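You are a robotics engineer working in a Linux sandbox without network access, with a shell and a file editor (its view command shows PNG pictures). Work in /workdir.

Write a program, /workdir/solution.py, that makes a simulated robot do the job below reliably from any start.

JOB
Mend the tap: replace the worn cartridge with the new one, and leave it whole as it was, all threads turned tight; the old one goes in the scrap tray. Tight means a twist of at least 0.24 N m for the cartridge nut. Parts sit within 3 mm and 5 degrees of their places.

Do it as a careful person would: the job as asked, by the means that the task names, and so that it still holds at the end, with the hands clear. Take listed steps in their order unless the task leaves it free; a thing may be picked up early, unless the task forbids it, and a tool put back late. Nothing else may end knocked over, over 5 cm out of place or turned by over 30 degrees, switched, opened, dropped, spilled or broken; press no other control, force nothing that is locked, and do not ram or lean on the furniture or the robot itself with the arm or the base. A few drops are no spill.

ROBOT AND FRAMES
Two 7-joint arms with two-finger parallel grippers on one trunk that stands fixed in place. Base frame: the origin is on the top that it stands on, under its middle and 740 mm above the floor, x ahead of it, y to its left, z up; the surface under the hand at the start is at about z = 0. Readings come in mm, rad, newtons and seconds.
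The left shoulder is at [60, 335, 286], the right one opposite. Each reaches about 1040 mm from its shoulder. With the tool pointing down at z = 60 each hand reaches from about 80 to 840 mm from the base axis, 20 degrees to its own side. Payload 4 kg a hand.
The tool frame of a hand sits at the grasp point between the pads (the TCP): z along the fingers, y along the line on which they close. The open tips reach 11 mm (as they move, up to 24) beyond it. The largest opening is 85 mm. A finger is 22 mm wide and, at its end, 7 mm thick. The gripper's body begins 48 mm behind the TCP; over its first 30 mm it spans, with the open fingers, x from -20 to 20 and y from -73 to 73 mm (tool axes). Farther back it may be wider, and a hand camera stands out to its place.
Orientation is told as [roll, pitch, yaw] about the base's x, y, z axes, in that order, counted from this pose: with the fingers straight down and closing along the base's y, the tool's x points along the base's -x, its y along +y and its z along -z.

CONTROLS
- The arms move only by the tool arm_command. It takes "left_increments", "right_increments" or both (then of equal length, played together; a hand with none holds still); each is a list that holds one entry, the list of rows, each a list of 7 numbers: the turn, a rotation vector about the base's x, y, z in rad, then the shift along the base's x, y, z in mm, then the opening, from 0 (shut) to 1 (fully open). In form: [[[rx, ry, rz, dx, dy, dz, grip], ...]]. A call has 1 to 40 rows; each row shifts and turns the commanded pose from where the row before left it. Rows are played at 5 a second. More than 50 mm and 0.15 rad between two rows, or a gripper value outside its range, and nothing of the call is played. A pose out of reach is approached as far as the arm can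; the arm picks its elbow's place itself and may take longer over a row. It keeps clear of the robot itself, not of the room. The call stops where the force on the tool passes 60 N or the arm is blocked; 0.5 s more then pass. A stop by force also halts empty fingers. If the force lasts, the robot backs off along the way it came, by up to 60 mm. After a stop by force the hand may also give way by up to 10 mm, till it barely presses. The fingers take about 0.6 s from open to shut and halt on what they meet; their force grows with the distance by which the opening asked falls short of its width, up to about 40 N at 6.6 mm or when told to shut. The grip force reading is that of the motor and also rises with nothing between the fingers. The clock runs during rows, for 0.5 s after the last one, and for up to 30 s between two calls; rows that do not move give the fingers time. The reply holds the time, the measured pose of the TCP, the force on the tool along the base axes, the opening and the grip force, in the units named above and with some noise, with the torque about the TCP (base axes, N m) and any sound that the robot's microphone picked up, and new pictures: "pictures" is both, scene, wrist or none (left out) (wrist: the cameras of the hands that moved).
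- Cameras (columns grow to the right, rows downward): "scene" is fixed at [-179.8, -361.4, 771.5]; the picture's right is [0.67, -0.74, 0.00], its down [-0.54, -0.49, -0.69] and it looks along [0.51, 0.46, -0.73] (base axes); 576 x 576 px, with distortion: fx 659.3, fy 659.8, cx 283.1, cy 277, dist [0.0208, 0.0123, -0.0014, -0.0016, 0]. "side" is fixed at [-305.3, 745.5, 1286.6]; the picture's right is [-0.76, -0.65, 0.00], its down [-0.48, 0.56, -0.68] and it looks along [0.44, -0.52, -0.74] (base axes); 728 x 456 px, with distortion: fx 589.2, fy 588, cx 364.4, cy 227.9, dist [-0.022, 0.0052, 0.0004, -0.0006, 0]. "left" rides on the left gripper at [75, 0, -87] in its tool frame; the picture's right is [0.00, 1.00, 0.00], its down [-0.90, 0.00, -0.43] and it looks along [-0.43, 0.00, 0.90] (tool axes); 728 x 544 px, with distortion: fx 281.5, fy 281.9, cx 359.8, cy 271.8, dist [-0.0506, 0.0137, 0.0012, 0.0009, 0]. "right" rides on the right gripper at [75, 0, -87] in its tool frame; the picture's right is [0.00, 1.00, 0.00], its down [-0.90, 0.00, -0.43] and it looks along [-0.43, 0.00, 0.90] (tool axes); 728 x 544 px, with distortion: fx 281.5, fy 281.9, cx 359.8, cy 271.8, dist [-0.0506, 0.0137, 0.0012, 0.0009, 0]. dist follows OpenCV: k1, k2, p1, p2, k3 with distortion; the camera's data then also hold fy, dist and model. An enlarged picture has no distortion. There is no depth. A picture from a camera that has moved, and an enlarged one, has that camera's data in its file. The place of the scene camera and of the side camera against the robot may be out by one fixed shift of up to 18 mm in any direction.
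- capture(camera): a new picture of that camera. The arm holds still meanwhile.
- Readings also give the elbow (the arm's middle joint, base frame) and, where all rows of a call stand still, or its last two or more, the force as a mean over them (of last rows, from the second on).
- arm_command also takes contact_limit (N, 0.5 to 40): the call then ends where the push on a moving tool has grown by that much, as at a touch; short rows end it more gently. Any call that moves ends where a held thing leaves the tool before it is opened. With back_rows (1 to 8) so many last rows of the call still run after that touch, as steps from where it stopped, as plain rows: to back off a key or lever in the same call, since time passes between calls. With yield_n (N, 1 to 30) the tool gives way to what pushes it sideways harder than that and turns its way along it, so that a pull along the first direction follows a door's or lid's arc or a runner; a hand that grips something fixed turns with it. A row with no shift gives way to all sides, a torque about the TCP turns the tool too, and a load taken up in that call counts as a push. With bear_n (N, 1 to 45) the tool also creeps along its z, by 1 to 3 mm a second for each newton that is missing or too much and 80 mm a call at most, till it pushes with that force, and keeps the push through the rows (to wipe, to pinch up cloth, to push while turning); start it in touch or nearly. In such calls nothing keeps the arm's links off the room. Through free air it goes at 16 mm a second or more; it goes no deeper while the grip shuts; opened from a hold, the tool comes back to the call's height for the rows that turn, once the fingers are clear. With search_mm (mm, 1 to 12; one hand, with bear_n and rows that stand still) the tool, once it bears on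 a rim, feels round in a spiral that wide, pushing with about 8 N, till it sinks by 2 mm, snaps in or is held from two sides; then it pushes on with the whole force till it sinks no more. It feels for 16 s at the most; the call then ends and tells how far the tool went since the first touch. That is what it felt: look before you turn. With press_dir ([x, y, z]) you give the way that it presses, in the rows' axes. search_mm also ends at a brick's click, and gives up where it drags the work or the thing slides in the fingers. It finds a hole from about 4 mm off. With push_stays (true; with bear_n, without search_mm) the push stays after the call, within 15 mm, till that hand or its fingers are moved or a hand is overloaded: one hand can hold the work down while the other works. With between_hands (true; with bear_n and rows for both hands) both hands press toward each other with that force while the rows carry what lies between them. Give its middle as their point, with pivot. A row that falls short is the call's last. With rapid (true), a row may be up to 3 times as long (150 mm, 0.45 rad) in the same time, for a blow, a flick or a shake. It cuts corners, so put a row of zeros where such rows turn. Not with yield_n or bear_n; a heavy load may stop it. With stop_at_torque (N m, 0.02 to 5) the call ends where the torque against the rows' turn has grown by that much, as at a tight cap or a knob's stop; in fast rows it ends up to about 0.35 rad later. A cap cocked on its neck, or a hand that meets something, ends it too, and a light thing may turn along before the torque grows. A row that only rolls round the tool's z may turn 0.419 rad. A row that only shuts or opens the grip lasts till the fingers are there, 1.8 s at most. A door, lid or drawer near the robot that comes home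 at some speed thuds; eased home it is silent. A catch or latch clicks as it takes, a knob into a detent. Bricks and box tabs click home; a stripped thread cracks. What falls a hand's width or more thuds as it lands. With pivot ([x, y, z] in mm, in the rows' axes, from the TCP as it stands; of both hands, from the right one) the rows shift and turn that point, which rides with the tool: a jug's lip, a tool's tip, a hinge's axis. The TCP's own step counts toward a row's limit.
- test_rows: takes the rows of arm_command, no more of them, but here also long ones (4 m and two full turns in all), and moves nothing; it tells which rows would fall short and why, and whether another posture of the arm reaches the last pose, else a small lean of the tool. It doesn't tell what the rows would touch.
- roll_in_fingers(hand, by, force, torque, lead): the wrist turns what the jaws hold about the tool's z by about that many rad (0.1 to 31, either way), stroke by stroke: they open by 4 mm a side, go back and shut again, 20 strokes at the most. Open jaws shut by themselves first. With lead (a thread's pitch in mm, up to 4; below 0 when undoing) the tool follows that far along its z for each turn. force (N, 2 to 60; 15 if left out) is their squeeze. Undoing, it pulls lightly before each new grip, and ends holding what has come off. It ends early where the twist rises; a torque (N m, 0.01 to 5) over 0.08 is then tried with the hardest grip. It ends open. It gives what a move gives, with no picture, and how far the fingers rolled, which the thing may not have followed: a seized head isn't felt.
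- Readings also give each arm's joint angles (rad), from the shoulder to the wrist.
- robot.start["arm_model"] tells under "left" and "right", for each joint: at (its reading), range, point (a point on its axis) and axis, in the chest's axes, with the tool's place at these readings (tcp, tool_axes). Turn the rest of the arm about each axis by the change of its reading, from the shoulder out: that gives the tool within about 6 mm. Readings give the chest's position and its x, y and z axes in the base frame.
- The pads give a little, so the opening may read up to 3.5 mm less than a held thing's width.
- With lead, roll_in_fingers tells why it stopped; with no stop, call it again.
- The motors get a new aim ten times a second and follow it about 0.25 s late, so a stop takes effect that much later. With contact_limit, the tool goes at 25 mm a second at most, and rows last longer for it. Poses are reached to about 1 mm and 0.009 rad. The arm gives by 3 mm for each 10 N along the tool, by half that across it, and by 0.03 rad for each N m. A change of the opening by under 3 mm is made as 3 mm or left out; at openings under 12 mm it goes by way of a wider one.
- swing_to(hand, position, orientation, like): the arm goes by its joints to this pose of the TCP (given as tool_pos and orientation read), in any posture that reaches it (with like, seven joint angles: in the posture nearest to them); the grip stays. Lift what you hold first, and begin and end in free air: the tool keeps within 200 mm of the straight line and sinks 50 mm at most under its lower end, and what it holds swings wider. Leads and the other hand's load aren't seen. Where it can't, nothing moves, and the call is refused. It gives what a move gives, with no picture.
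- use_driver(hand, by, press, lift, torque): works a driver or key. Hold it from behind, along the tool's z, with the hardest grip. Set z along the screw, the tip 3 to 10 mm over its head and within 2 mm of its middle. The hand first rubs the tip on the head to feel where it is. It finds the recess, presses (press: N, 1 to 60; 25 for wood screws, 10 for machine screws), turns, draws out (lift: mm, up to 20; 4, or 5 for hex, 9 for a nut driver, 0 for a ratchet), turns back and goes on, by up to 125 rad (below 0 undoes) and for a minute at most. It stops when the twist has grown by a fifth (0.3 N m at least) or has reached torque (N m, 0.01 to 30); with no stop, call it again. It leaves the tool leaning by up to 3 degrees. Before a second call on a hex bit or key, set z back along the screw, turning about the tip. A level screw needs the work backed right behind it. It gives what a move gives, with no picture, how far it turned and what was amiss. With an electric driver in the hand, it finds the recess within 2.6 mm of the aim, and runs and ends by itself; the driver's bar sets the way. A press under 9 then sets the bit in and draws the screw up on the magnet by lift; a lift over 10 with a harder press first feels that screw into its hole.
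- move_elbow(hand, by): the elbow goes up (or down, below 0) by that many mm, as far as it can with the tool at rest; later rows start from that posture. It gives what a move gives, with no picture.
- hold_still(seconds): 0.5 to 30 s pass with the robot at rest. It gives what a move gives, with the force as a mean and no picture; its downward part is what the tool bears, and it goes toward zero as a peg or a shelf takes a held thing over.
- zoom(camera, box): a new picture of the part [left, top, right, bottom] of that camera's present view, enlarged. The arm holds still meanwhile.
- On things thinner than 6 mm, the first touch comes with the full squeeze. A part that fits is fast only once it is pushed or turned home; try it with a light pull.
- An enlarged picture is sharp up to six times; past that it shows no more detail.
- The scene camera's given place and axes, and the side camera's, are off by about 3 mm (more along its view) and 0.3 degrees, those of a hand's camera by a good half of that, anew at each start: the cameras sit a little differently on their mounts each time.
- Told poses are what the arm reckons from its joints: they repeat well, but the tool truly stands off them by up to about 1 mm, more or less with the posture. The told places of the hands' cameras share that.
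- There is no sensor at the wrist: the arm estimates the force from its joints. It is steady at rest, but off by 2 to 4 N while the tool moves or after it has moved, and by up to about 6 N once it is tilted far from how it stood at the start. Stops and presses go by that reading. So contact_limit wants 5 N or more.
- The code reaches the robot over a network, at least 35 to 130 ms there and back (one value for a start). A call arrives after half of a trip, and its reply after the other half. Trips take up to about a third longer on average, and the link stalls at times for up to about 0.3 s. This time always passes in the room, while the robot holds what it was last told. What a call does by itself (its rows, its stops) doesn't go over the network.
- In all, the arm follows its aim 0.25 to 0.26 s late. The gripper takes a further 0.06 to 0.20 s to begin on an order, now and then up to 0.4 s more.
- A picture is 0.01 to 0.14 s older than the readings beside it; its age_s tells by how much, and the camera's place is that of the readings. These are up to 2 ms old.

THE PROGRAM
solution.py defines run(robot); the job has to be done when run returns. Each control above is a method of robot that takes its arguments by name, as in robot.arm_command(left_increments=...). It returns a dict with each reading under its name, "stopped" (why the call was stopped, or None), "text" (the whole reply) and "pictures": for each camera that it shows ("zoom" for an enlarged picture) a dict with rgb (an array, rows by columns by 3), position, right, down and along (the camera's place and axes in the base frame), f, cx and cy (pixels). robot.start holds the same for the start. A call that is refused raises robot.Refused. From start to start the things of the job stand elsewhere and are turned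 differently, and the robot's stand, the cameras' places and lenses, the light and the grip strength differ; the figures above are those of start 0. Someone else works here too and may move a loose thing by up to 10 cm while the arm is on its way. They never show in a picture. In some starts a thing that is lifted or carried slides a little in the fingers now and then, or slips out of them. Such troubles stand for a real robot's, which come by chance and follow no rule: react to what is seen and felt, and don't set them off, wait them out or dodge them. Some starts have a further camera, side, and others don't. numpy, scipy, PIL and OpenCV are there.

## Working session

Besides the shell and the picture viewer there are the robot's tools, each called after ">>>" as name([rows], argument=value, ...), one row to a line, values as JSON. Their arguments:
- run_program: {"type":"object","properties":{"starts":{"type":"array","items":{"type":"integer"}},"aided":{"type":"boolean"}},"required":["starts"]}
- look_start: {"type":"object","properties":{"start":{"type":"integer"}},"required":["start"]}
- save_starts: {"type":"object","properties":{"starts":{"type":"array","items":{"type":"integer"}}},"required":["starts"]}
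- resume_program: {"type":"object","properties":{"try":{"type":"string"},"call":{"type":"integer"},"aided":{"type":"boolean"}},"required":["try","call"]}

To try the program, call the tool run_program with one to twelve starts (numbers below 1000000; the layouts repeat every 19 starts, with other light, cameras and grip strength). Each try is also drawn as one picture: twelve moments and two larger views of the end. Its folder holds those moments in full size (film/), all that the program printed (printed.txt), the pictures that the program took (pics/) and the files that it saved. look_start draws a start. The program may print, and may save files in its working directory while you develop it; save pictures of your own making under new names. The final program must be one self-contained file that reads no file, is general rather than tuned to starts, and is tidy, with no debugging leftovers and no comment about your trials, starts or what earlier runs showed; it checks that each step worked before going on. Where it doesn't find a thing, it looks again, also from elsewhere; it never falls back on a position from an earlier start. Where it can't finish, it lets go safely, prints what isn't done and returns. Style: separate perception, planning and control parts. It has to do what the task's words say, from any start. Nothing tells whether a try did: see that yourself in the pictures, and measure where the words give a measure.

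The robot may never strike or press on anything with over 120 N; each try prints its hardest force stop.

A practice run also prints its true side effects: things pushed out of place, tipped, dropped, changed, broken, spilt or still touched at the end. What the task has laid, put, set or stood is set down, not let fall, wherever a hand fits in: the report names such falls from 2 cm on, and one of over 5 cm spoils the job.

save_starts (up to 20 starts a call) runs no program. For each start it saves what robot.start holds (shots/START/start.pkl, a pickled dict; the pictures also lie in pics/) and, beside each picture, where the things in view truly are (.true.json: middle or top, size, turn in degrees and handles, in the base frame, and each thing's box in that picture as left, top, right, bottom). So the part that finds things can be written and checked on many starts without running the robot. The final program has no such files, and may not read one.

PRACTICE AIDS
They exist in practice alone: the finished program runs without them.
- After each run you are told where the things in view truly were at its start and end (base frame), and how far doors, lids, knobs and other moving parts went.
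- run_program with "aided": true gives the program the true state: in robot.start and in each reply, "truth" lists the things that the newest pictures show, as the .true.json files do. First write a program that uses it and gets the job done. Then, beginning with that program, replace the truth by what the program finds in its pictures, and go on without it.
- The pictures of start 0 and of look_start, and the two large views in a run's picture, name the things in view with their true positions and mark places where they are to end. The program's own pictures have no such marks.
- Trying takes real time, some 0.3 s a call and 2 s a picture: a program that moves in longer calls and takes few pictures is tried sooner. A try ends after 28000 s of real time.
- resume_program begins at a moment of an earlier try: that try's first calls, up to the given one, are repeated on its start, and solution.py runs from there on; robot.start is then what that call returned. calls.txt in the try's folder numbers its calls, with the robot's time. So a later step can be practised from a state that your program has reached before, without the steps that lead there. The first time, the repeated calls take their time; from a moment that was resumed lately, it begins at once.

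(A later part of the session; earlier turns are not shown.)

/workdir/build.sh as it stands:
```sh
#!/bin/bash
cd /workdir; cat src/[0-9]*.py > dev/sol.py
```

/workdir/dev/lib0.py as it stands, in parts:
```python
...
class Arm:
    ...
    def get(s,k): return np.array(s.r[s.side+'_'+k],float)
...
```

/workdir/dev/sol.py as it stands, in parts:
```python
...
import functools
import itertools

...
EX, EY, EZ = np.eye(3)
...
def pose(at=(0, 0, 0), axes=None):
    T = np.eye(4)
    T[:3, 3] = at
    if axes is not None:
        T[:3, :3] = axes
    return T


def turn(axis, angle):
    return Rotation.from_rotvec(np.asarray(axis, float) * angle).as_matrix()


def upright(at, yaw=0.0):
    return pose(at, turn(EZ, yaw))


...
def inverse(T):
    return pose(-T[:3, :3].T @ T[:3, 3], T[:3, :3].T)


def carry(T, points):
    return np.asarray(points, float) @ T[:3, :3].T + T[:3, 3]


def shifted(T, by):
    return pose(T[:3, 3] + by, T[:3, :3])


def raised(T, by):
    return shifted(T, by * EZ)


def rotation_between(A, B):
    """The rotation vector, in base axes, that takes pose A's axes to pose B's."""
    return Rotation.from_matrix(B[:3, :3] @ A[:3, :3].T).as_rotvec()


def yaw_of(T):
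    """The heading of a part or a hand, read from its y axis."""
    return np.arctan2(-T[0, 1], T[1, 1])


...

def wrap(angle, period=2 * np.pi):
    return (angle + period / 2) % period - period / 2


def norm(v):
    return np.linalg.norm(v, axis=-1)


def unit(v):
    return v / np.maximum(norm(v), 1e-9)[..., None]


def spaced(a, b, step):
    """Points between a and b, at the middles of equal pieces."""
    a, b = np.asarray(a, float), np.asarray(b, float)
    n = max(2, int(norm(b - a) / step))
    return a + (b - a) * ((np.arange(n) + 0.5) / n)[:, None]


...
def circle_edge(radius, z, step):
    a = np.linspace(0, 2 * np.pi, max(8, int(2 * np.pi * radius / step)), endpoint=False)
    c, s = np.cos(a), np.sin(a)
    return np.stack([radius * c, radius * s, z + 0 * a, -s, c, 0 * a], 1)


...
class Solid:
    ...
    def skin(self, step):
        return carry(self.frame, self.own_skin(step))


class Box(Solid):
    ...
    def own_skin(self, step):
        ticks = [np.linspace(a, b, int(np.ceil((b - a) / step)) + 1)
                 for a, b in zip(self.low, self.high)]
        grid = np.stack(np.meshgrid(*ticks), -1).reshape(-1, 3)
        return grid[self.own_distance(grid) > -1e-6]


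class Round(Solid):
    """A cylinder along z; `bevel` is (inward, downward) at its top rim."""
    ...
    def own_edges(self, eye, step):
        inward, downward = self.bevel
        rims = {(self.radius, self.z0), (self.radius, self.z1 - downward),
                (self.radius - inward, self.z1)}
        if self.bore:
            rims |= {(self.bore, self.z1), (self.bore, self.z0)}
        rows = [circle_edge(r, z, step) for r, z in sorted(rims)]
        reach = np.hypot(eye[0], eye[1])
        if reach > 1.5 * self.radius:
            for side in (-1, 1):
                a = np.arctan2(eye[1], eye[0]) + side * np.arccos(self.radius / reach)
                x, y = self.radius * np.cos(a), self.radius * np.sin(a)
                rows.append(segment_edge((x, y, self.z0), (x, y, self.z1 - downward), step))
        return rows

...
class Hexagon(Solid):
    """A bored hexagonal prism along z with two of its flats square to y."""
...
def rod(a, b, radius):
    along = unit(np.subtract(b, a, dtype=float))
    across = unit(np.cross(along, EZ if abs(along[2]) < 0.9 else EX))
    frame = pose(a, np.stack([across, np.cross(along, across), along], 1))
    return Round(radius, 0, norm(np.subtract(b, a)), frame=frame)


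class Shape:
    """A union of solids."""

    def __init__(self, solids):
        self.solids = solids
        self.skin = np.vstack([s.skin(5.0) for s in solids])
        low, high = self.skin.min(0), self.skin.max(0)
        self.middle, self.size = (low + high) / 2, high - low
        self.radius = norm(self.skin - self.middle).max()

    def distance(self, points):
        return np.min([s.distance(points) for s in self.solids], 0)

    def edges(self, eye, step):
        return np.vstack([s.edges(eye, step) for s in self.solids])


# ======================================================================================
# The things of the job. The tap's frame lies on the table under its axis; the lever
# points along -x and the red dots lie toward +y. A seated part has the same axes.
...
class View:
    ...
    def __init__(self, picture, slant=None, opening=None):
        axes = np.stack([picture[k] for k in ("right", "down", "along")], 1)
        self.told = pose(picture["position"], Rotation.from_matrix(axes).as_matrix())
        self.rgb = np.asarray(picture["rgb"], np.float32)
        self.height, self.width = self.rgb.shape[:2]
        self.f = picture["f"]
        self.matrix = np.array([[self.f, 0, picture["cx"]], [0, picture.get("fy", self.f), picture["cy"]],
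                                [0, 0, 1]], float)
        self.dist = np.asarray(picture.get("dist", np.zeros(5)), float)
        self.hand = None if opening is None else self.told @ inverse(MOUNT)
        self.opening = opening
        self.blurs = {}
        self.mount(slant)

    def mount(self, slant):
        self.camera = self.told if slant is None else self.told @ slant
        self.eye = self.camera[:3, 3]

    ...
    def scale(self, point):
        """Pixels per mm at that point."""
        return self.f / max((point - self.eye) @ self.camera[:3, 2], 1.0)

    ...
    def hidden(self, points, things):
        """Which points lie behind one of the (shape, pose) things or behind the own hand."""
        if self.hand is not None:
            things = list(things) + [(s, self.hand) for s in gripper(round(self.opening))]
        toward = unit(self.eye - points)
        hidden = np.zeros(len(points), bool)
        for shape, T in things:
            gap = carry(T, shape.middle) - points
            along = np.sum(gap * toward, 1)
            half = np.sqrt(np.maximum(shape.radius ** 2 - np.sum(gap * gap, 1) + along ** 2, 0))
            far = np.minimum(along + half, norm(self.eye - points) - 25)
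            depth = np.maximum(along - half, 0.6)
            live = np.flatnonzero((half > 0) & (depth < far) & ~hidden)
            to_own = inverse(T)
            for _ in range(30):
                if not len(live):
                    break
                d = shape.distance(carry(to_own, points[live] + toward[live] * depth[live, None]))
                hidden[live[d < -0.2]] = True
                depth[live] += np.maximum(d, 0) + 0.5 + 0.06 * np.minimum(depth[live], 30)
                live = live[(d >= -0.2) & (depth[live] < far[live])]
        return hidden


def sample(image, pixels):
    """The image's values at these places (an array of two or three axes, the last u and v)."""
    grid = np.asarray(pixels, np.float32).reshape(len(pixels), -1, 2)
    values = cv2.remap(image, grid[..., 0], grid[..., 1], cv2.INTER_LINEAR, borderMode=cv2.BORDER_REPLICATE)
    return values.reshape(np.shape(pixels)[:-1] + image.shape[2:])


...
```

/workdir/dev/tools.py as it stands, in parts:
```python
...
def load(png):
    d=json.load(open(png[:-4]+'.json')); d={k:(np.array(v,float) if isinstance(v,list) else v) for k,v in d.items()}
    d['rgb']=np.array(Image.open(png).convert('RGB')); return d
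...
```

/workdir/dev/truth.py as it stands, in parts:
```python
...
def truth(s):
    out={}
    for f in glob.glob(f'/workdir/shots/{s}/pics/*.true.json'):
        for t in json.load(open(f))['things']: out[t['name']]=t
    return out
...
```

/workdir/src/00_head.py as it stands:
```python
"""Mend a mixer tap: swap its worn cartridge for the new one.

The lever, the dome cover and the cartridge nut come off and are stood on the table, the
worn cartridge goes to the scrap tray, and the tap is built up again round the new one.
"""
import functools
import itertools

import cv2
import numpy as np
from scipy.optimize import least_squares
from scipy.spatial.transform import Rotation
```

View /workdir/m.png

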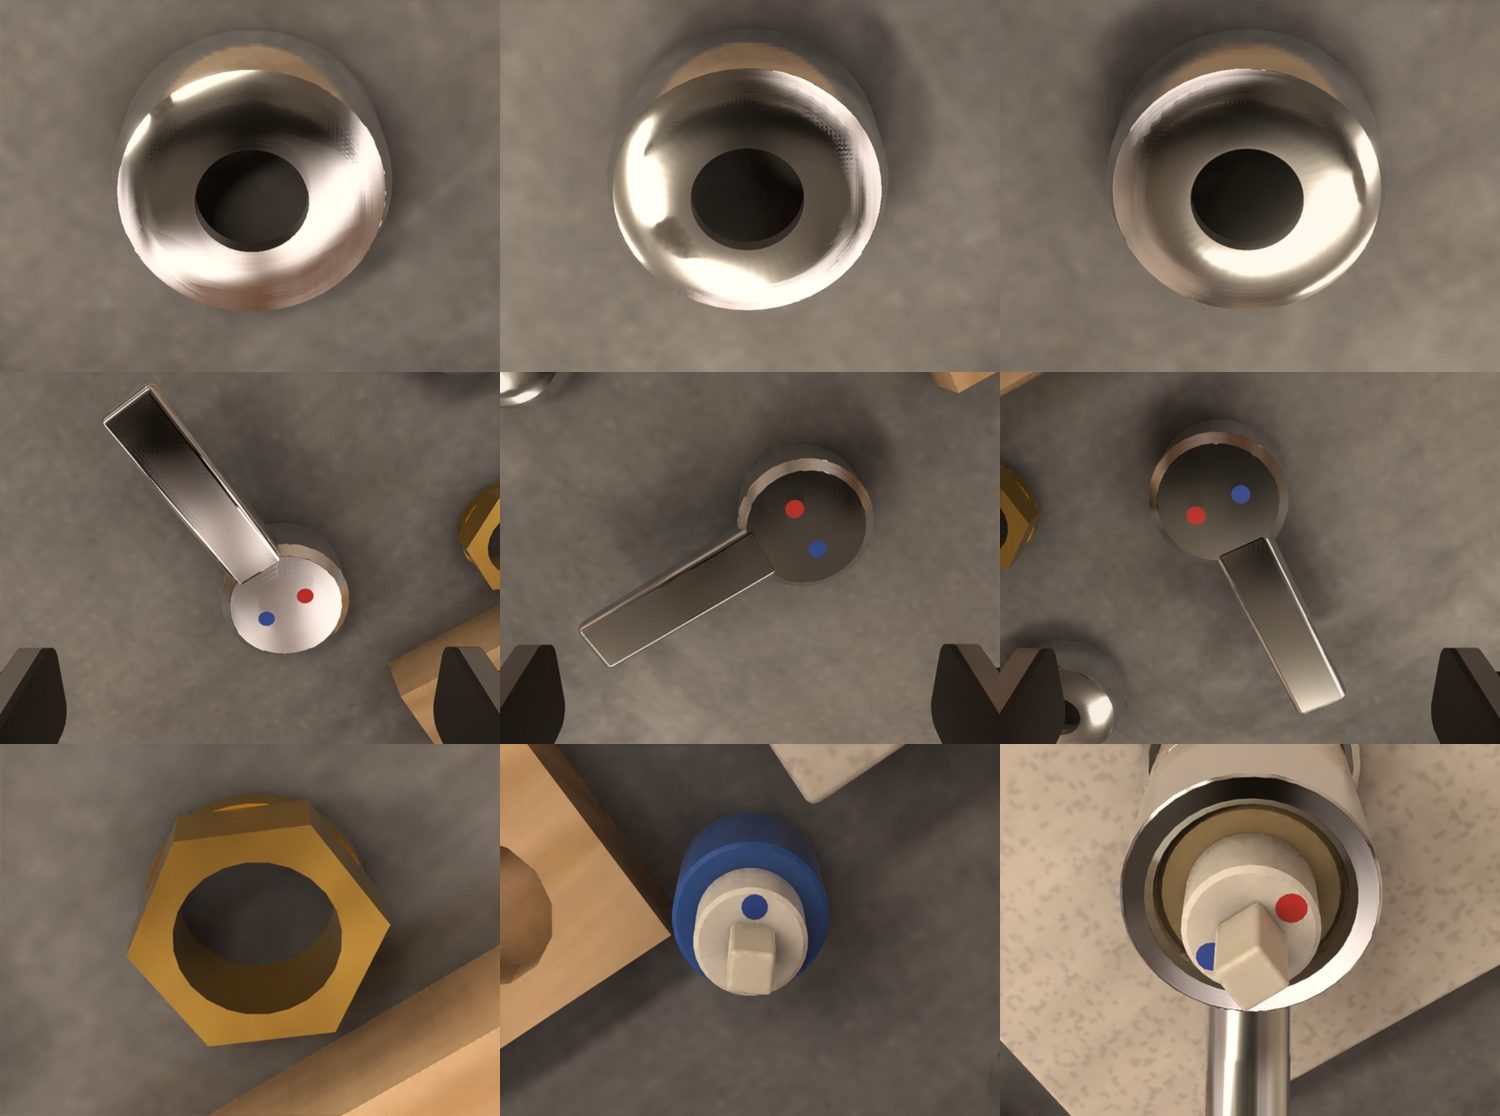

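```bash
cd /workdir && python3 - <<'E'
s=open('src/10_geometry.py').read()
a=s.index('class Shape:')
s=s[:a]+'''class Shape:
    """A union of solids. `marks` are painted edges, such as the rim of a dot."""

    def __init__(self, solids, marks=()):
        self.solids, self.marks = solids, list(marks)
        self.skin = np.vstack([s.skin(7.0) for s in solids])
        low, high = self.skin.min(0), self.skin.max(0)
        self.middle, self.size = (low + high) / 2, high - low
        self.radius = norm(self.skin - self.middle).max()
        self.pivot = self.middle[2] * EZ

    def distance(self, points):
        return np.min([s.distance(points) for s in self.solids], 0)

    def edges(self, eye, step):
        return np.vstack([s.edges(eye, step) for s in self.solids + self.marks])


'''
s=s.replace('''def wrap(angle''','''def apart(A, B):
    """The distance and the angle between two poses."""
    return norm(B[:3, 3] - A[:3, 3]), norm(rotation_between(A, B))


def nudged(T, pivot, shift, rotation):
    """The pose turned by a rotation vector about a point, and shifted."""
    R = turn(rotation, 1)
    return pose(pivot + shift + R @ (T[:3, 3] - pivot), R @ T[:3, :3])


def wrap(angle''')
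s=s.replace('''def spaced(a, b, step):''','''def lattice(*ticks):
    return np.stack(np.meshgrid(*ticks, indexing="ij"), -1).reshape(-1, len(ticks))


def ticks_within(reach, step):
    return np.arange(-int(reach / step), int(reach / step) + 1) * float(step)


def spaced(a, b, step):''')
s=s.replace('''        ticks = [np.linspace(a, b, int(np.ceil((b - a) / step)) + 1)
                 for a, b in zip(self.low, self.high)]
        grid = np.stack(np.meshgrid(*ticks), -1).reshape(-1, 3)
''','''        grid = lattice(*(np.linspace(a, b, int(np.ceil((b - a) / step)) + 1)
                         for a, b in zip(self.low, self.high)))
''')
s=s.replace('''        rims = {(self.radius, self.z0), (self.radius, self.z1 - downward),
                (self.radius - inward, self.z1)}
''','''        rims = {(self.radius, self.z0), (self.radius, max(self.z0, self.z1 - downward)),
                (self.radius - inward, self.z1)}
''')
s=s.replace("        if reach > 1.5 * self.radius:\n","        if reach > 1.5 * self.radius and self.z1 - downward > self.z0 + 1:\n")
open('src/10_geometry.py','w').write(s)
E
cat > src/15_things.py <<'E'
# ======================================================================================
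# The things of the job. The tap's frame lies on the table under its axis; the lever
# points along -x and the red dots lie toward +y. A seated part has the same axes.
# ======================================================================================

# A way to hold a part: the pads' middle lies `height` up its axis, the fingertips reach
# `bite` beyond that, and the jaws close across `width` at one of the `spins`.
Grip = namedtuple("Grip", "height bite width spins cost")
FACETS = np.radians(np.arange(7.5, 360, 15))


class Part(Shape):
    """A loose part. `seat` is the height of its foot in the tap, `period` the turn after
    which its outline repeats, and `dots` the (height, radius) of its red and blue dot."""

    def __init__(self, name, solids, seat, grips, period, dots=None):
        self.dots = None if dots is None else np.array([(0, 8, dots[0]), (0, -8, dots[0])])
        marks = [] if dots is None else [Round(dots[1], 0, 0, frame=pose(d)) for d in self.dots]
        super().__init__(solids, marks)
        self.name, self.seat, self.grips, self.period = name, seat, grips, period


def cartridge(name):
    solids = [Round(17.5, 4, 35.7, (1, 1)), Round(12, 35.7, 52.3, (0.9, 0.9)),
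              Box((-4.5, -4.5, 52.3), (4.5, 4.5, 68.3))]
    grips = [Grip(61, 7, 9, np.arange(4) * np.pi / 2, 0.1), Grip(45, 5, 24, FACETS, 0.0),
             Grip(22, 8, 35, FACETS, 0.1)]
    part = Part(name, solids, 87, grips, np.pi / 2, (52.4, 2.6))
    part.skin = np.vstack([part.skin, circle_edge(14, 0, 7)[:, :3]])  # the pegs under its base
    return part


LEVER = Part("lever", [Round(22.5, 0, 24, (3.1, 3.1)),
                       Box((-68.2, -9, -7), (0, 9, 0), pose((-16.1, 0, 23.9), turn(EY, np.radians(6))))],
             144, [Grip(12, 9, 45, FACETS, 0)], 2 * np.pi, (24.5, 3))
DOME = Part("dome cover", [Round(24, 0, 16, (1.7, 16), bore=21), Round(22.3, 16, 18.6, (12.95, 2.6), bore=9.35)],
            125.2, [Grip(8, 5, 48, FACETS, 0)], 0)
NUT = Part("cartridge nut", [Hexagon(34.1, 5.6, 16.3, 12.45), Round(17.4, 0, 5.6, bore=12.45)],
           122, [Grip(11, 6.4, 34.1, np.arange(6) * np.pi / 3, 0)], np.pi / 3)
NEW = cartridge("new cartridge")
WORN = cartridge("worn cartridge")

SLAB = Shape([Box((-70, -110, 18), (90, 110, 38))])
BODY = Shape([Round(24, 38, 125, (0.8, 0.8), bore=19.5)])
SPOUT = Shape([rod((20, 0, 67), (160, 0, 128.5), 8.5), rod((163, 0, 136), (170, 0, 96), 11)])
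BLOCK = Shape([Box((-30, -75, 0), (30, 75, 20))])
TRAY_FLOOR = 4
TRAY = Shape([Box((-65, -50, 0), (65, 50, TRAY_FLOOR))]
             + [Box((-65, s * 47, 0), (65, s * 50, 30)) for s in (-1, 1)]
             + [Box((s * 62, -50, 0), (s * 65, 50, 30)) for s in (-1, 1)])
WIDEST = 85


def tip_reach(opening):
    """How far the fingertips reach beyond the TCP: they swing on links as the jaws move."""
    return np.sqrt(57.5 ** 2 - (opening / 2 - 5.7) ** 2) - 33.2


@functools.lru_cache(maxsize=None)
def gripper(opening):
    """The hand's shape in the tool frame, in two pieces: the fingertips and the rest."""
    tip, half = tip_reach(opening), opening / 2
    crank = 0.8 * (1 - opening / WIDEST) - 0.13
    knuckle = np.array([30.6 + 31.8 * np.cos(crank), -83.5 + 31.8 * np.sin(crank)])
    inner, outer = np.array([half + 7.5, tip - 44.5]), np.array([half + 25.5, tip - 51])

    def link(a, b, width, side):
        angle = np.arctan2(-side * (b[0] - a[0]), b[1] - a[1])
        frame = pose((0, side * a[0], a[1]), turn(EX, angle))
        return Box((-width, -6, -5), (width, 6, norm(b - a) + 5), frame)

    tips, rest = [], [Box((-20, -40, -80), (20, 40, -48)), Round(42, -135, -76), Round(48, -350, -135),
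                      Box((55, -16, -135), (105, 16, -75)), Box((40, -46, -190), (85, 46, -140)),
                      Box((-75, -25, -150), (-35, 25, -95))]
    for side in (-1, 1):
        tips += [Box((-11, side * half, tip - 37.5), (11, side * (half + 7), tip)),
                 Box((-11, side * (half + 7), tip - 40), (11, side * (half + 15), tip - 6))]
        rest += [link(inner, outer, 14, side), link(outer, knuckle, 14, side),
                 link(np.array([13.2, -77.5]), inner, 19.5, side),
                 link(np.array([30.6, -83.5]), knuckle, 14, side)]
    return Shape(tips), Shape(rest)


E
sed -i 's/^import itertools$/import itertools\nfrom collections import namedtuple/' src/00_head.py
cat > src/20_view.py <<'E'
# ======================================================================================
# Perception: pictures
# ======================================================================================

MOUNT = pose((75, 0, -87), np.array([[0, -0.9025, -0.4307], [1, 0, 0], [0, -0.4307, 0.9025]]))


class Camera:
    """A pinhole camera with lens distortion, at the place that a picture tells.
    `slant` is how it truly sits on its mount."""

    def __init__(self, picture, slant):
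        axes = np.stack([picture[k] for k in ("right", "down", "along")], 1)
        self.told = pose(picture["position"], Rotation.from_matrix(axes).as_matrix())
        self.height, self.width = picture["rgb"].shape[:2]
        self.f = picture["f"]
        self.matrix = np.array([[self.f, 0, picture["cx"]], [0, picture.get("fy", self.f), picture["cy"]],
                                [0, 0, 1]], float)
        self.dist = np.asarray(picture.get("dist", np.zeros(5)), float)
        self.place(self.told @ slant)

    def place(self, T):
        self.eye, self.axes = T[:3, 3], T[:3, :3]

    def project(self, points):
        p = (np.asarray(points, float) - self.eye) @ self.axes
        depth = np.maximum(p[..., 2], 1e-3)
        x, y = np.clip(p[..., 0] / depth, -3, 3), np.clip(p[..., 1] / depth, -3, 3)
        k1, k2, p1, p2 = self.dist[:4]
        r2 = x * x + y * y
        gain = 1 + k1 * r2 + k2 * r2 * r2
        bent = np.stack([x * gain + 2 * p1 * x * y + p2 * (r2 + 2 * x * x),
                         y * gain + p1 * (r2 + 2 * y * y) + 2 * p2 * x * y], -1)
        return bent * np.diag(self.matrix)[:2] + self.matrix[:2, 2]

    def rays(self, pixels):
        flat = cv2.undistortPoints(np.asarray(pixels, float).reshape(-1, 1, 2), self.matrix, self.dist)[:, 0]
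        return unit(np.c_[flat, np.ones(len(flat))]) @ self.axes.T

    def on_level(self, pixels, z):
        rays = self.rays(pixels)
        return self.eye + rays * ((z - self.eye[2]) / np.minimum(rays[:, 2], -1e-3))[:, None]

    def scale(self, point):
        """Pixels per mm at that point."""
        return self.f / max((point - self.eye) @ self.axes[:, 2], 1.0)

    def shows(self, pixels, margin=2):
        u, v = pixels[..., 0], pixels[..., 1]
        return (u >= margin) & (v >= margin) & (u < self.width - margin) & (v < self.height - margin)

    def box_round(self, point, radius):
        """The part of the picture to enlarge for a ball of that radius."""
        size = np.array([self.width, self.height])
        half = size * np.clip(radius * self.scale(point) / self.height, 1 / 12, 1 / 2)
        middle = np.clip(self.project(point), half, size - half)
        return [int(round(c)) for c in (*(middle - half), *(middle + half))]


class View(Camera):
    """A picture from a hand's camera. `balance` makes the table's colour grey."""

    def __init__(self, picture, slant, opening, balance=1.0):
        super().__init__(picture, slant)
        self.rgb = (np.asarray(picture["rgb"]) * balance).astype(np.float32)
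        self.hand = self.told @ inverse(MOUNT)
        self.opening = int(round(np.clip(opening, 0, WIDEST)))
        self.blurs = {}

    def blurred(self, sigma):
        sigma = 0.7 * 1.5 ** max(0, round(np.log(sigma / 0.7) / np.log(1.5)))
        if sigma not in self.blurs:
            self.blurs[sigma] = cv2.GaussianBlur(self.rgb, (0, 0), sigma)
        return self.blurs[sigma]

    def tint(self, colour):
        """How strongly each pixel shows the colour, from about 0 for grey to 1."""
        r, g, b = cv2.split(self.blurred(0.7))
        excess = {"red": r - 2 * g + np.minimum(g, b), "blue": b - np.maximum(r, g),
                  "wood": np.minimum(r - b, 3 * (g - b))}[colour]
        return excess / (np.maximum(r, b) + 25)

    def hidden(self, points, things):
        """Which points lie behind one of the (shape, pose) things or behind the own hand."""
        return screened(points, self.eye, [*things, *((s, self.hand) for s in gripper(self.opening))])

    def silhouette(self, things, margin):
        """A mask of the things' solids, widened by so many pixels."""
        mask = np.zeros((self.height, self.width), np.uint8)
        for shape, T in things:
            for solid in shape.solids:
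                points = carry(T, solid.skin(15.0))
                points = points[(points - self.eye) @ self.axes[:, 2] > 15]
                if len(points) > 2:
                    outline = np.clip(self.project(points), -2000, 3000).astype(np.int32)
                    cv2.fillConvexPoly(mask, cv2.convexHull(outline), 1)
        return cv2.dilate(mask, disc(margin)) > 0


def disc(radius):
    return cv2.getStructuringElement(cv2.MORPH_ELLIPSE, (2 * int(radius) + 1,) * 2)


def screened(points, eye, things):
    """Which points the things hide from the eye, found by marching along the lines of sight."""
    toward = unit(eye - points)
    hidden = np.zeros(len(points), bool)
    for shape, T in things:
        gap = carry(T, shape.middle) - points
        along = np.sum(gap * toward, 1)
        half = np.sqrt(np.maximum(shape.radius ** 2 - np.sum(gap * gap, 1) + along ** 2, 0))
        far = np.minimum(along + half, norm(eye - points) - 25)
        depth = np.maximum(along - half, 0.6)
        live = np.flatnonzero((half > 0) & (depth < far) & ~hidden)
        to_own = inverse(T)
        for _ in range(30):
            if not len(live):
                break
            d = shape.distance(carry(to_own, points[live] + toward[live] * depth[live, None]))
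            hidden[live[d < -0.2]] = True
            depth[live] += np.maximum(d, 0) + 0.5 + 0.06 * np.minimum(depth[live], 30)
            live = live[(d >= -0.2) & (depth[live] < far[live])]
    return hidden


def sample(image, pixels):
    """The image's values at these places (an array of two or three axes, the last u and v)."""
    grid = np.asarray(pixels, np.float32).reshape(len(pixels), -1, 2)
    values = cv2.remap(image, grid[..., 0], grid[..., 1], cv2.INTER_LINEAR, borderMode=cv2.BORDER_REPLICATE)
    return values.reshape(np.shape(pixels)[:-1] + image.shape[2:])


def patches(mask, least):
    """The pixel lists of the mask's connected patches, the largest first."""
    count, labels, stats, _ = cv2.connectedComponentsWithStats(mask.astype(np.uint8), connectivity=4)
    areas = stats[:, cv2.CC_STAT_AREA]
    return [np.argwhere(labels == i)[:, ::-1] for i in sorted(range(1, count), key=lambda i: -areas[i])[:60]
            if areas[i] >= least]


def bare_table(view):
    """A mask of the empty table top: the large, calm stretches of one grey."""
    logs = np.log(view.blurred(1.5) + 12)
    slope = np.hypot(cv2.Sobel(logs, -1, 1, 0), cv2.Sobel(logs, -1, 0, 1)).max(-1) / 8
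    light = logs.mean(-1)
    hue = logs - light[..., None]
    calm = patches(cv2.erode((slope < 0.022).astype(np.uint8), disc(2)), 2500)
    looks = [(p, np.median(light[p[:, 1], p[:, 0]]), np.median(hue[p[:, 1], p[:, 0]], 0)) for p in calm]
    looks = [(p, lit, tone) for p, lit, tone in looks if lit > np.log(55) and np.abs(tone).max() < 0.2]
    mask = np.zeros(light.shape, np.uint8)
    if looks:
        _, table_light, table_tone = looks[0]
        for p, lit, tone in looks:
            if abs(lit - table_light) < 0.25 and np.abs(tone - table_tone).max() < 0.04:
                mask[p[:, 1], p[:, 0]] = 1
        mask &= np.abs(hue - table_tone).max(-1) < 0.09
    return cv2.dilate(cv2.erode(mask, disc(2)), disc(4)) > 0


def white_balance(view):
    table = view.rgb[bare_table(view)]
    grey = np.median(table, 0) if len(table) else np.ones(3)
    return grey.mean() / grey


E
cat > src/25_fit.py <<'E'
# ======================================================================================
# Perception: fitting a shape's edges to pictures
# ======================================================================================

# `support` is the share of the shape's visible edges that the pictures bear out.
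Fit = namedtuple("Fit", "pose support")

# How far a fit may stray from where it began: mm along, then rad about, x, y and z.
FREE = (20, 20, 20, 0.3, 0.3, 0.3)
STANDING = (20, 20, 0.01, 1e-4, 1e-4, 0.3)
PINCHED = (20, 0.15, 20, 0.004, 0.3, 0.3)


def seen_edges(view, shape, T, others, spacing):
    """The shape's edge samples, in its own frame and some pixels apart, that the view shows."""
    step = max(spacing / view.scale(carry(T, shape.middle)), 0.7)
    edges = shape.edges(carry(inverse(T), view.eye), step)
    points = carry(T, edges[:, :3])
    keep = view.shows(view.project(points), 4) & (shape.distance(edges[:, :3]) > -0.3)
    edges, points = edges[keep], points[keep]
    return edges[~view.hidden(points, [(shape, T), *others])]


def edge_pixels(view, edges, T):
    """Where the edge samples lie in the picture, and which way they run there."""
    points = carry(T, edges[:, :3])
    pixels = view.project(points)
    return pixels, unit(view.project(points + 0.1 * edges[:, 3:] @ T[:3, :3].T) - pixels)


def contrast(a, b):
    return norm(a - b) / (0.5 * norm(a + b) + 60)


def match_edges(view, edges, T, reach):
    """For each edge sample the nearest clear edge within reach mm: place, normal and weight."""
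    pixels, along = edge_pixels(view, edges, T)
    across = along[:, ::-1] * (1, -1)
    span = max(reach * view.scale(carry(T, edges[:, :3].mean(0))), 2.5)
    offsets = np.linspace(-span, span, 25)
    blur = max(1.0, span / 7)
    places = pixels[:, None] + across[:, None] * offsets[:, None]

    def change(way):
        return contrast(*(sample(view.blurred(blur), places + s * blur * way[:, None]) for s in (1, -1)))

    sharp = np.maximum(change(across) - 0.7 * change(along), 0)
    inner = sharp[:, 1:-1]
    peaks = (inner >= sharp[:, :-2]) & (inner >= sharp[:, 2:])
    merit = peaks * np.sqrt(np.minimum(inner, 0.3)) * np.exp(-(offsets[1:-1] / span) ** 2)
    rows, best = np.arange(len(sharp)), merit.argmax(1) + 1
    a, b, c = (sharp[rows, best + k] for k in (-1, 0, 1))
    fine = np.clip(0.5 * (a - c) / np.minimum(a - 2 * b + c, -1e-6), -0.5, 0.5)
    found = pixels + across * (offsets[best] + fine * (offsets[1] - offsets[0]))[:, None]
    return found, across, np.clip((b - 0.012) / 0.05, 0, 1) * (merit.max(1) > 0)


def edge_gaps(shape, T, views, others, reach):
    """Rows of edge point, gap in mm, the gap's slope along x, y and z, weight and mm per pixel."""
    rows = [np.zeros((0, 9))]
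    for view in views:
        edges = seen_edges(view, shape, T, others, 6)
        if len(edges):
            found, across, weight = match_edges(view, edges, T, reach)
            points = carry(T, edges[:, :3])
            grain = 1 / view.scale(points.mean(0))
            gaps = [np.sum((view.project(points + d) - found) * across, 1) * grain for d in (0, EX, EY, EZ)]
            rows.append(np.column_stack([points, gaps[0], *(g - gaps[0] for g in gaps[1:]), weight,
                                         np.full(len(points), grain)]))
    return np.split(np.vstack(rows), [3, 4, 7, 8], axis=1)


def refine(shape, start, views, others, leeway, axes, reach):
    """Robust Gauss-Newton on the gaps between the shape's edges and those in the pictures."""
    T = start
    to_leeway = np.kron(np.eye(2), axes.T) / np.array(leeway)[:, None]
    stiffness = to_leeway.T @ to_leeway
    for reach in np.geomspace(reach, 0.9, 5):
        points, gap, slope, weight, grain = edge_gaps(shape, T, views, others, reach)
        pivot = carry(T, shape.pivot)
        jacobian = np.hstack([slope, np.cross(points - pivot, slope)])
        strayed = np.r_[pivot - carry(start, shape.pivot), rotation_between(start, T)][:, None]
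        step = np.zeros((6, 1))
        for _ in range(4):
            trust = weight / (1 + ((gap + jacobian @ step) / np.maximum(0.3 * reach, grain)) ** 2)
            step = -np.linalg.solve(jacobian.T @ (trust * jacobian) + stiffness,
                                    jacobian.T @ (trust * gap) + stiffness @ strayed)
        T = nudged(T, pivot, step[:3, 0], step[3:, 0])
    _, gap, _, weight, grain = edge_gaps(shape, T, views, others, 1.2)
    borne = weight * np.exp(-(gap / np.maximum(0.45, 1.2 * grain)) ** 2)
    return Fit(T, borne.sum() / (len(borne) + 15))


def edge_maps(view, shrink):
    """The shrunk picture's edge strength for eight directions of an edge, less the clutter."""
    small = cv2.resize(view.rgb, None, fx=shrink, fy=shrink, interpolation=cv2.INTER_AREA)
    small = cv2.GaussianBlur(small, (0, 0), 0.8)
    gx, gy = cv2.Sobel(small, -1, 1, 0) / 4, cv2.Sobel(small, -1, 0, 1) / 4
    across = [norm(gy * np.cos(a) - gx * np.sin(a)) / (norm(small) + 60) for a in np.arange(8) * np.pi / 8]
    maps = [np.clip((across[k] - 0.7 * across[k - 4] - 0.01) / 0.1, 0, 1) for k in range(8)]
    maps = np.array([cv2.GaussianBlur(cv2.dilate(m, disc(1)), (0, 0), 0.7) for m in maps])
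    return maps - cv2.GaussianBlur(maps.mean(0), (0, 0), 5)


def best_starts(shape, starts, shifts, views, others, grain):
    """Tries each start at each of the shifts, `grain` mm apart; gives the poses, best first."""
    middle = carry(starts[0], shape.middle)
    shrinks = [min(1.0, 2.2 / (grain * view.scale(middle))) for view in views]
    maps = [edge_maps(view, shrink) for view, shrink in zip(views, shrinks)]
    ranked = []
    for T in starts:
        total, count = np.zeros(len(shifts)), 10
        middle = carry(T, shape.middle)
        for view, shrink, strength in zip(views, shrinks, maps):
            pixels, along = edge_pixels(view, seen_edges(view, shape, T, others, 3.5 / shrink), T)
            bins = np.round(np.arctan2(along[:, 1], along[:, 0]) * 8 / np.pi).astype(int) % 8
            moves = view.project(middle + shifts) - view.project(middle)
            growth = view.scale(middle) / np.array([view.scale(middle + s) for s in shifts])
            centre = view.project(middle)
            places = (centre + (pixels - centre) / growth[:, None, None] + moves[:, None] + 0.5) * shrink
            u, v = (np.clip(places[..., k].astype(int), 0, strength.shape[2 - k] - 1) for k in (0, 1))
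            total += strength[bins, v, u].sum(1)
            count += len(pixels)
        ranked.append((total.max() / count, shifted(T, shifts[total.argmax()])))
    return [T for _, T in sorted(ranked, key=lambda r: -r[0])]


def spun_to_dots(part, T, views, others):
    """The pose turned about its own axis so that its dots lie on the red and the blue one."""
    spins = [T @ upright((0, 0, 0), a) for a in np.radians(np.arange(0, 360, 4))]
    dots = np.array([carry(S, part.dots) for S in spins])
    score = np.zeros(len(spins))
    for view in views:
        for k, colour in enumerate(("red", "blue")):
            size = 1.2 * view.scale(dots[0, k])
            tint = cv2.GaussianBlur(np.clip(view.tint(colour), 0, 1), (0, 0), max(size, 0.5))
            score += sample(tint, view.project(dots[:, k])) * ~view.hidden(dots[:, k], [(part, T), *others])
    return spins[score.argmax()] if score.max() > 0.15 else T


def locate(shape, starts, shifts, views, others, leeway, grain=1.5, axes=np.eye(3), tries=3):
    """The best fit of the shape from among the starts and their shifts."""
    starts = best_starts(shape, starts, shifts, views, others, grain)[:tries]
    best = max((refine(shape, T, views, others, leeway, axes, 1.5 * grain) for T in starts),
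               key=lambda fit: fit.support)
    if shape in (NEW, WORN):
        return refine(shape, spun_to_dots(shape, best.pose, views, others), views, others, leeway, axes, 1.5)
    return best


def spins_of(part, step):
    """Enough turns about its axis to cover all looks of the part."""
    return np.arange(0, part.period - 1e-6, step) if part.period else np.zeros(1)


def locate_standing(part, T, views, others, reach=9):
    """Fits a part that stands upright near pose T, at any turn."""
    starts = [T @ upright((0, 0, 0), a) for a in spins_of(part, 0.2 if part is not LEVER else 0.09)]
    shifts = lattice(ticks_within(reach, 1.5), ticks_within(reach, 1.5), [0])
    return locate(part, starts, shifts, views, others, STANDING)


def locate_near(part, T, views, others):
    """Fits a part that lies about at pose T, however it may lean."""
    return locate(part, [T], lattice(*[ticks_within(4.5, 1.5)] * 3), views, others, FREE)


def locate_held(part, T, view):
    """Fits a part between the pads, where it may have slid and swung from pose T."""
    axes = view.hand[:3, :3]
    pinch = carry(view.hand, (0, 0, tip_reach(view.opening) - 7))
    spins = np.radians([0, -6, 6]) if part is LEVER else [0]
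    starts = [nudged(T @ upright((0, 0, 0), spin), pinch, 0, axes[:, 1] * swing)
              for swing in np.radians([0, -5, 5, -10, 10, -16, 16, -23, 23, -30, 30]) for spin in spins]
    shifts = lattice(ticks_within(9, 1.5), [0], ticks_within(9, 1.5)) @ axes.T
    unmoved = refine(part, T, [view], [], PINCHED, axes, 1.5)
    moved = locate(part, starts, shifts, [view], [], PINCHED, axes=axes)
    return moved if moved.support > unmoved.support + 0.02 else unmoved


def locate_anyhow(part, spot, levels, views, others):
    """Fits a part that lies in any way near the spot, its lowest point on one of the levels."""
    starts = []
    for tilt in np.radians([0, 14, 30, 48, 68, 90, 112, 135, 160, 180]):
        for way in np.linspace(0, 2 * np.pi, max(1, round(20 * np.sin(tilt))), endpoint=False):
            for spin in spins_of(part, 0.5 if part is not LEVER else 0.3):
                axes = turn(EZ, way) @ turn(EY, tilt) @ turn(EZ, spin)
                at = np.r_[spot[:2] - (axes @ part.pivot)[:2], -(part.skin @ axes[2]).min()]
                starts.append(pose(at, axes))
    shifts = lattice(ticks_within(24, 3), ticks_within(24, 3), levels)
    return locate(part, starts, shifts, views, others, FREE, grain=3, tries=8)


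E
cat > src/30_find.py <<'E'
# ======================================================================================
# Perception: finding things, and the lie of the table
# ======================================================================================

def dot_centres(view, colour, z):
    """The pixel places of small round dots of that colour, taken to lie at height z."""
    tint = view.tint(colour)
    centres = []
    for patch in patches(tint > 0.16, 3):
        values = tint[patch[:, 1], patch[:, 0]]
        weights = np.clip(values / np.percentile(values, 90) - 0.3, 0, 0.4)
        centre = np.average(patch, 0, weights)
        radius = np.sqrt(weights.sum() / 0.4 / np.pi) / view.scale(view.on_level(centre, z)[0])
        if 1.5 < radius < 5:
            centres.append(centre)
    return centres


def dot_pairs(view):
    """The red and blue dots that could be those of the seated lever: pixels and lever pose."""
    z = LEVER.seat + LEVER.dots[0, 2]
    pairs = []
    for pixels in itertools.product(dot_centres(view, "red", z), dot_centres(view, "blue", z)):
        red, blue = view.on_level(pixels, z)
        if abs(norm(red - blue) - 16) < 2.5:
            yaw = np.arctan2(blue[0] - red[0], red[1] - blue[1])
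            pairs.append((np.array(pixels), upright(np.r_[(red + blue)[:2] / 2, LEVER.seat], yaw)))
    return pairs


def find_tap(views):
    """The tap's frame: a pair of dots with the slab under it. None if there is none."""
    shifts = lattice(ticks_within(12, 3), ticks_within(12, 3), [0])
    fits = []
    for view in views:
        for _, lever in dot_pairs(view):
            tap = raised(lever, -LEVER.seat)
            starts = [tap @ upright((0, 0, 0), a) for a in ticks_within(0.25, 0.025)]
            fits.append(locate(SLAB, starts, shifts, views, [(BODY, tap), (LEVER, lever)], STANDING, 3))
    best = max(fits, key=lambda fit: fit.support, default=None)
    return best.pose if best and best.support > 0.3 else None


def find_spout(tap, views, others):
    starts = [tap @ upright((0, 0, 0), a) for a in np.radians(np.arange(0, 360, 2))]
    return best_starts(SPOUT, starts, np.zeros((1, 3)), views, others, 4)[0]


def find_box(shape, colour, views, others):
    """The pose of a box-like thing of that colour on the table, or None."""
    size, fits = np.sort(shape.size[:2]), []
    for view in views:
        for patch in patches(cv2.morphologyEx((view.tint(colour) > 0.16).astype(np.uint8),
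                                              cv2.MORPH_OPEN, disc(2)), 500):
            ground = view.on_level(patch[::5], 0.7 * shape.size[2])[:, :2].astype(np.float32)
            middle, sides, angle = cv2.minAreaRect(ground)
            if np.all(np.abs(np.sort(sides) - size) < 22):
                crosswise = (sides[0] > sides[1]) != (shape.size[0] > shape.size[1])
                start = upright((*middle, 0), np.radians(angle + 90 * crosswise))
                if all(apart(start, fit.pose)[0] > 25 for fit in fits):
                    starts = [start @ upright((0, 0, 0), a) for a in ticks_within(0.12, 0.04)]
                    shifts = lattice(ticks_within(12, 3), ticks_within(12, 3), [0])
                    fits.append(locate(shape, starts, shifts, views, others, STANDING, 3, tries=1))
    best = max(fits, key=lambda fit: fit.support, default=None)
    return best.pose if best and best.support > 0.2 else None


def gather(sightings, radius):
    """Merges (point, weight) sightings into spots, the best attested first."""
    spots = []
    while sightings:
        points, weights = (np.array(column) for column in zip(*sightings))
        near = norm(points[:, None, :2] - points[None, :, :2]) < radius
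        group = near[(near @ weights).argmax()]
        spots.append(np.average(points[group], 0, weights[group]))
        sightings = [s for s, taken in zip(sightings, group) if not taken]
    return spots


def blue_spots(views):
    """Places on the table that show the blue of the new cartridge's body."""
    sightings = []
    for view in views:
        for patch in patches(view.tint("blue") > 0.25, 12):
            point = view.on_level(patch.mean(0), 22)[0]
            area = len(patch) / view.scale(point) ** 2
            if 100 < area < 2500 and norm(point - view.eye) < 1000:
                sightings.append((point, min(area, 600)))
    return gather(sightings, 30)


def changed_patches(before, now, known):
    """The pixels where a picture differs from an earlier one from the same place, other than
    where the known things are or were."""
    grid = lattice(np.arange(now.height), np.arange(now.width))[:, ::-1]
    earlier = sample(before.blurred(1), before.project(now.on_level(grid, 10)).reshape(now.height, -1, 2))
    later = now.blurred(1) * np.median(earlier) / np.median(now.blurred(1))
    beyond = np.maximum(later - cv2.dilate(earlier, disc(1)), cv2.erode(earlier, disc(1)) - later)
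    changed = beyond.max(-1) > 0.18 * (earlier.mean(-1) + 30)
    changed &= ~now.silhouette([*known, *((s, now.hand) for s in gripper(now.opening))], 5)
    return patches(cv2.morphologyEx(changed.astype(np.uint8), cv2.MORPH_CLOSE, disc(5)), 40)


class TableMap:
    """For each cell of the table, the height above which it is known to be free. Wherever a
    picture shows bare table, the line of sight to it is free; two pictures have to agree."""

    CELL, LOW, COUNT, UNKNOWN = 10.0, np.array([-300.0, -900.0]), (135, 180), 900.0

    def __init__(self):
        self.cells = self.LOW + self.CELL * (lattice(*map(np.arange, self.COUNT)) + 0.5)
        self.lowest = np.full((2, len(self.cells)), self.UNKNOWN)
        self.modelled = np.zeros(len(self.cells), bool)
        self.update()

    def add(self, view):
        bare = bare_table(view)
        heights = np.full(len(self.cells), self.UNKNOWN)
        for z in np.arange(min(400, view.eye[2] - 60) // 20, -1, -1) * 20:
            pixels = view.project(np.c_[self.cells, np.full(len(self.cells), z)])
            shown = np.flatnonzero(view.shows(pixels))
            u, v = pixels[shown].round().astype(int).T
            heights[shown[bare[v, u]]] = z
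        self.lowest = np.sort(np.vstack([self.lowest, heights]), 0)[:2]
        self.update()

    def leave_out(self, shape, T):
        """Leaves the ground of a thing, and its shadow, to the thing's own model."""
        outline = cv2.convexHull(carry(T, shape.skin)[:, :2].astype(np.float32))
        near = np.flatnonzero(norm(self.cells - carry(T, shape.middle)[:2]) < shape.radius + 40)
        self.modelled[near] |= [cv2.pointPolygonTest(outline, tuple(map(float, self.cells[i])), True) > -32
                                for i in near]
        self.update()

    def update(self):
        heights = np.where(self.modelled, 0, self.lowest[1]).astype(np.float32).reshape(self.COUNT)
        self.ceiling = cv2.dilate(cv2.medianBlur(heights, 3), disc(1))
        self.room = self.CELL * cv2.distanceTransform((self.ceiling == 0).astype(np.uint8), cv2.DIST_L2, 5)

    def index(self, points):
        cell = ((np.asarray(points)[..., :2] - self.LOW) / self.CELL).astype(int)
        return tuple(np.clip(cell[..., k], 0, self.COUNT[k] - 1) for k in (0, 1))

    def height(self, points):
        return self.ceiling[self.index(points)]

    def free_radius(self, points):
        return self.room[self.index(points)]


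def calibrate(sightings):
    """From the lever's dots as seen from several places, as (view, pixels): the camera's slant
    on its mount, the point midway between the dots, and the misfit in mm."""
    z = LEVER.seat + LEVER.dots[0, 2]

    def slant_of(x):
        return pose(x[:3], turn(x[3:6], 1))

    def misfits(x):
        rows = []
        for view, pixels in sightings:
            view.place(view.told @ slant_of(x))
            rows.append(view.on_level(pixels, z)[:, :2].ravel() - x[6:])
        return np.concatenate(rows)

    first, pixels = sightings[0]
    guess = np.r_[np.zeros(6), first.on_level(pixels, z)[:, :2].ravel()]
    x = least_squares(lambda x: np.r_[misfits(x) / 0.15, x[:3] / 2, x[3:6] / 0.004], guess, loss="soft_l1").x
    return slant_of(x), (x[6:8] + x[8:]) / 2, np.sqrt(np.mean(misfits(x) ** 2))


E
./build.sh && cat > /tmp/t.py <<'E'
import sys,time; sys.path[:0]=['/workdir/dev','/workdir']
from tools import *; from mont import mont; from sol import *; from truth import truth
import sol
L=sol.locate
def loc(shape,*a,**k):
    f=L(shape,*a,**k); print('  [%s %.2f]'%([n for n in('SLAB','TRAY','BLOCK') if getattr(sol,n) is shape][0],f.support),end=''); return f
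sol.locate=loc
ims=[]
for s in range(19):
    t0=time.time(); views=[]
    for c in ['right','left']:
        p=load(f'shots/{s}/pics/000_{c}.png'); v=View(p,pose(),85); views.append(View(p,pose(),85,white_balance(v)))
    tap=find_tap(views); t=truth(s); d=t.get('dome cover',t.get('tap lever'))
    if tap is None: print(s,'NO TAP'); continue
    others=[(SLAB,tap),(BODY,tap),(LEVER,raised(tap,144))]
    sp=find_spout(tap,views,others); others.append((SPOUT,sp))
    tr=find_box(TRAY,'red',views,others); bl=find_box(BLOCK,'wood',views,others); b=blue_spots(views)
    print('\n',s,'tap err',(tap[:2,3]-d['centre'][:2]).round(1),np.degrees(yaw_of(tap)).round(1),'spout',np.degrees(yaw_of(sp)-yaw_of(tap)).round(),'tray',None if tr is None else (tr[:2,3]-t['scrap']['top'][:2]).round(),'block',None if bl is None else (inverse(tap)@bl)[:2,3].round(),'new',[(x[:2]-t['new cartridge']['centre'][:2]).round() for x in b],'%.1fs'%(time.time()-t0))
E
python3 /tmp/t.py
```

```text
  [SLAB 0.68]  [SLAB 0.68]  [TRAY 0.52]  [BLOCK 0.69]
 0 tap err [-0.8 -1.5] 0.0 spout -34.0 tray [-1. -0.] block [  70. -229.] new [array([-12.,  -3.]), array([563., 382.])] 4.4s
  [SLAB 0.60]  [SLAB 0.60]  [TRAY 0.52]  [BLOCK 0.51]
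 1 tap err [ 0.4 -3.1] -0.1 spout -34.0 tray [0. 0.] block [  72. -230.] new [array([-4.,  4.]), array([589., 540.])] 4.6s
  [SLAB 0.66]  [SLAB 0.65]  [TRAY 0.52]  [BLOCK 0.67]  [BLOCK 0.21]
 2 tap err [ 0.1 -1.3] -0.1 spout -34.0 tray [ 0. -1.] block [  71. -231.] new [array([-8.,  1.]), array([374., 365.])] 4.8s
  [SLAB 0.55]  [TRAY 0.46]  [BLOCK 0.54]  [BLOCK 0.09]  [BLOCK 0.00]
 3 tap err [-1.8 -0.7] 44.7 spout -34.0 tray [-1. -2.] block [  71. -229.] new [array([  1., -15.])] 4.2s
  [SLAB 0.63]  [BLOCK 0.69]  [BLOCK 0.31]  [BLOCK 0.00]  [BLOCK 0.00]
 4 tap err [-0.5 -5. ] 0.1 spout -34.0 tray None block [  70. -229.] new [array([-7.,  3.]), array([238., 561.])] 4.0s
  [SLAB 0.55]  [SLAB 0.55]  [TRAY 0.45]  [BLOCK 0.50]  [BLOCK 0.29]  [BLOCK 0.30]  [BLOCK 0.15]
 5 tap err [1.8 0.2] -0.0 spout -36.0 tray [1. 1.] block [  70. -229.] new [array([-5.,  2.])] 6.5s
  [SLAB 0.70]  [SLAB 0.70]  [TRAY 0.43]  [BLOCK 0.57]  [BLOCK 0.45]
 6 tap err [-2.1 -1.5] -0.1 spout -34.0 tray [-3. -3.] block [  71. -230.] new [array([-5., -6.]), array([577., 477.])] 5.3s
  [SLAB 0.71]  [SLAB 0.71]  [TRAY 0.50]  [BLOCK 0.62]
 7 tap err [-1.4 -1.3] -0.1 spout -34.0 tray [-2. -1.] block [  70. -230.] new [array([-10.,   2.])] 4.1s
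  [SLAB 0.48]  [SLAB 0.48]  [TRAY 0.50]  [BLOCK 0.52]  [BLOCK 0.39]
 8 tap err [ 0.1 -0.2] -45.4 spout -34.0 tray [-3.  1.] block [  71. -231.] new [array([-10.,  14.])] 4.2s
  [SLAB 0.71]  [SLAB 0.70]  [BLOCK 0.63]  [BLOCK 0.18]
 9 tap err [-0.3 -2.2] 0.3 spout -34.0 tray None block [  70. -230.] new [array([ 5., -9.]), array([683., 298.])] 4.2s
  [SLAB 0.57]  [SLAB 0.57]  [BLOCK 0.40]  [BLOCK 0.26]
 10 tap err [ 1.2 -1.6] 0.1 spout -34.0 tray None block [  68. -230.] new [array([-6., -9.])] 4.4s
  [SLAB 0.57]  [SLAB 0.56]  [BLOCK 0.57]
 11 tap err [-0.5 -3.6] 0.1 spout -34.0 tray None block [  69. -231.] new [array([-1.,  1.]), array([444., 492.]), array([453., 721.])] 3.7s
  [SLAB 0.80]  [SLAB 0.80]  [BLOCK 0.74]
 12 tap err [-2.5  0.1] 0.2 spout -36.0 tray None block [  69. -230.] new [array([-0.,  5.])] 3.7s
  [SLAB 0.65]  [SLAB 0.65]  [TRAY 0.48]  [BLOCK 0.59]
 13 tap err [-3.5 -0.2] 0.2 spout -34.0 tray [-4. -2.] block [  71. -231.] new [array([-11.,   5.]), array([422., 579.])] 5.0s
  [SLAB 0.74]  [TRAY 0.44]  [BLOCK 0.31]  [BLOCK 0.69]
 14 tap err [-2.1 -0.5] 44.9 spout -34.0 tray [-2. -1.] block [  70. -230.] new [array([-10.,  -3.]), array([ 50., 579.])] 4.6s
  [SLAB 0.64]  [SLAB 0.64]  [BLOCK 0.65]
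 15 tap err [-0.9 -2.6] -0.2 spout -34.0 tray None block [  71. -230.] new [array([10.,  1.]), array([591., 393.])] 3.2s
  [SLAB 0.72]  [SLAB 0.72]  [BLOCK 0.36]  [BLOCK 0.60]  [BLOCK 0.32]  [BLOCK 0.12]
 16 tap err [-0.2 -1.4] -0.0 spout -34.0 tray None block [  70. -230.] new [array([-4., -2.])] 5.1s
  [SLAB 0.56]  [TRAY 0.54]  [BLOCK 0.50]
 17 tap err [-0.5 -1.2] -0.3 spout -34.0 tray [0. 2.] block [  70. -228.] new [array([-4., -1.])] 3.0s
  [SLAB 0.59]  [SLAB 0.59]  [TRAY 0.52]  [BLOCK 0.49]
 18 tap err [ 2.7 -0.1] 45.5 spout -36.0 tray [ 3. -1.] block [  68. -231.] new [array([ 1., -1.])] 4.9s
```

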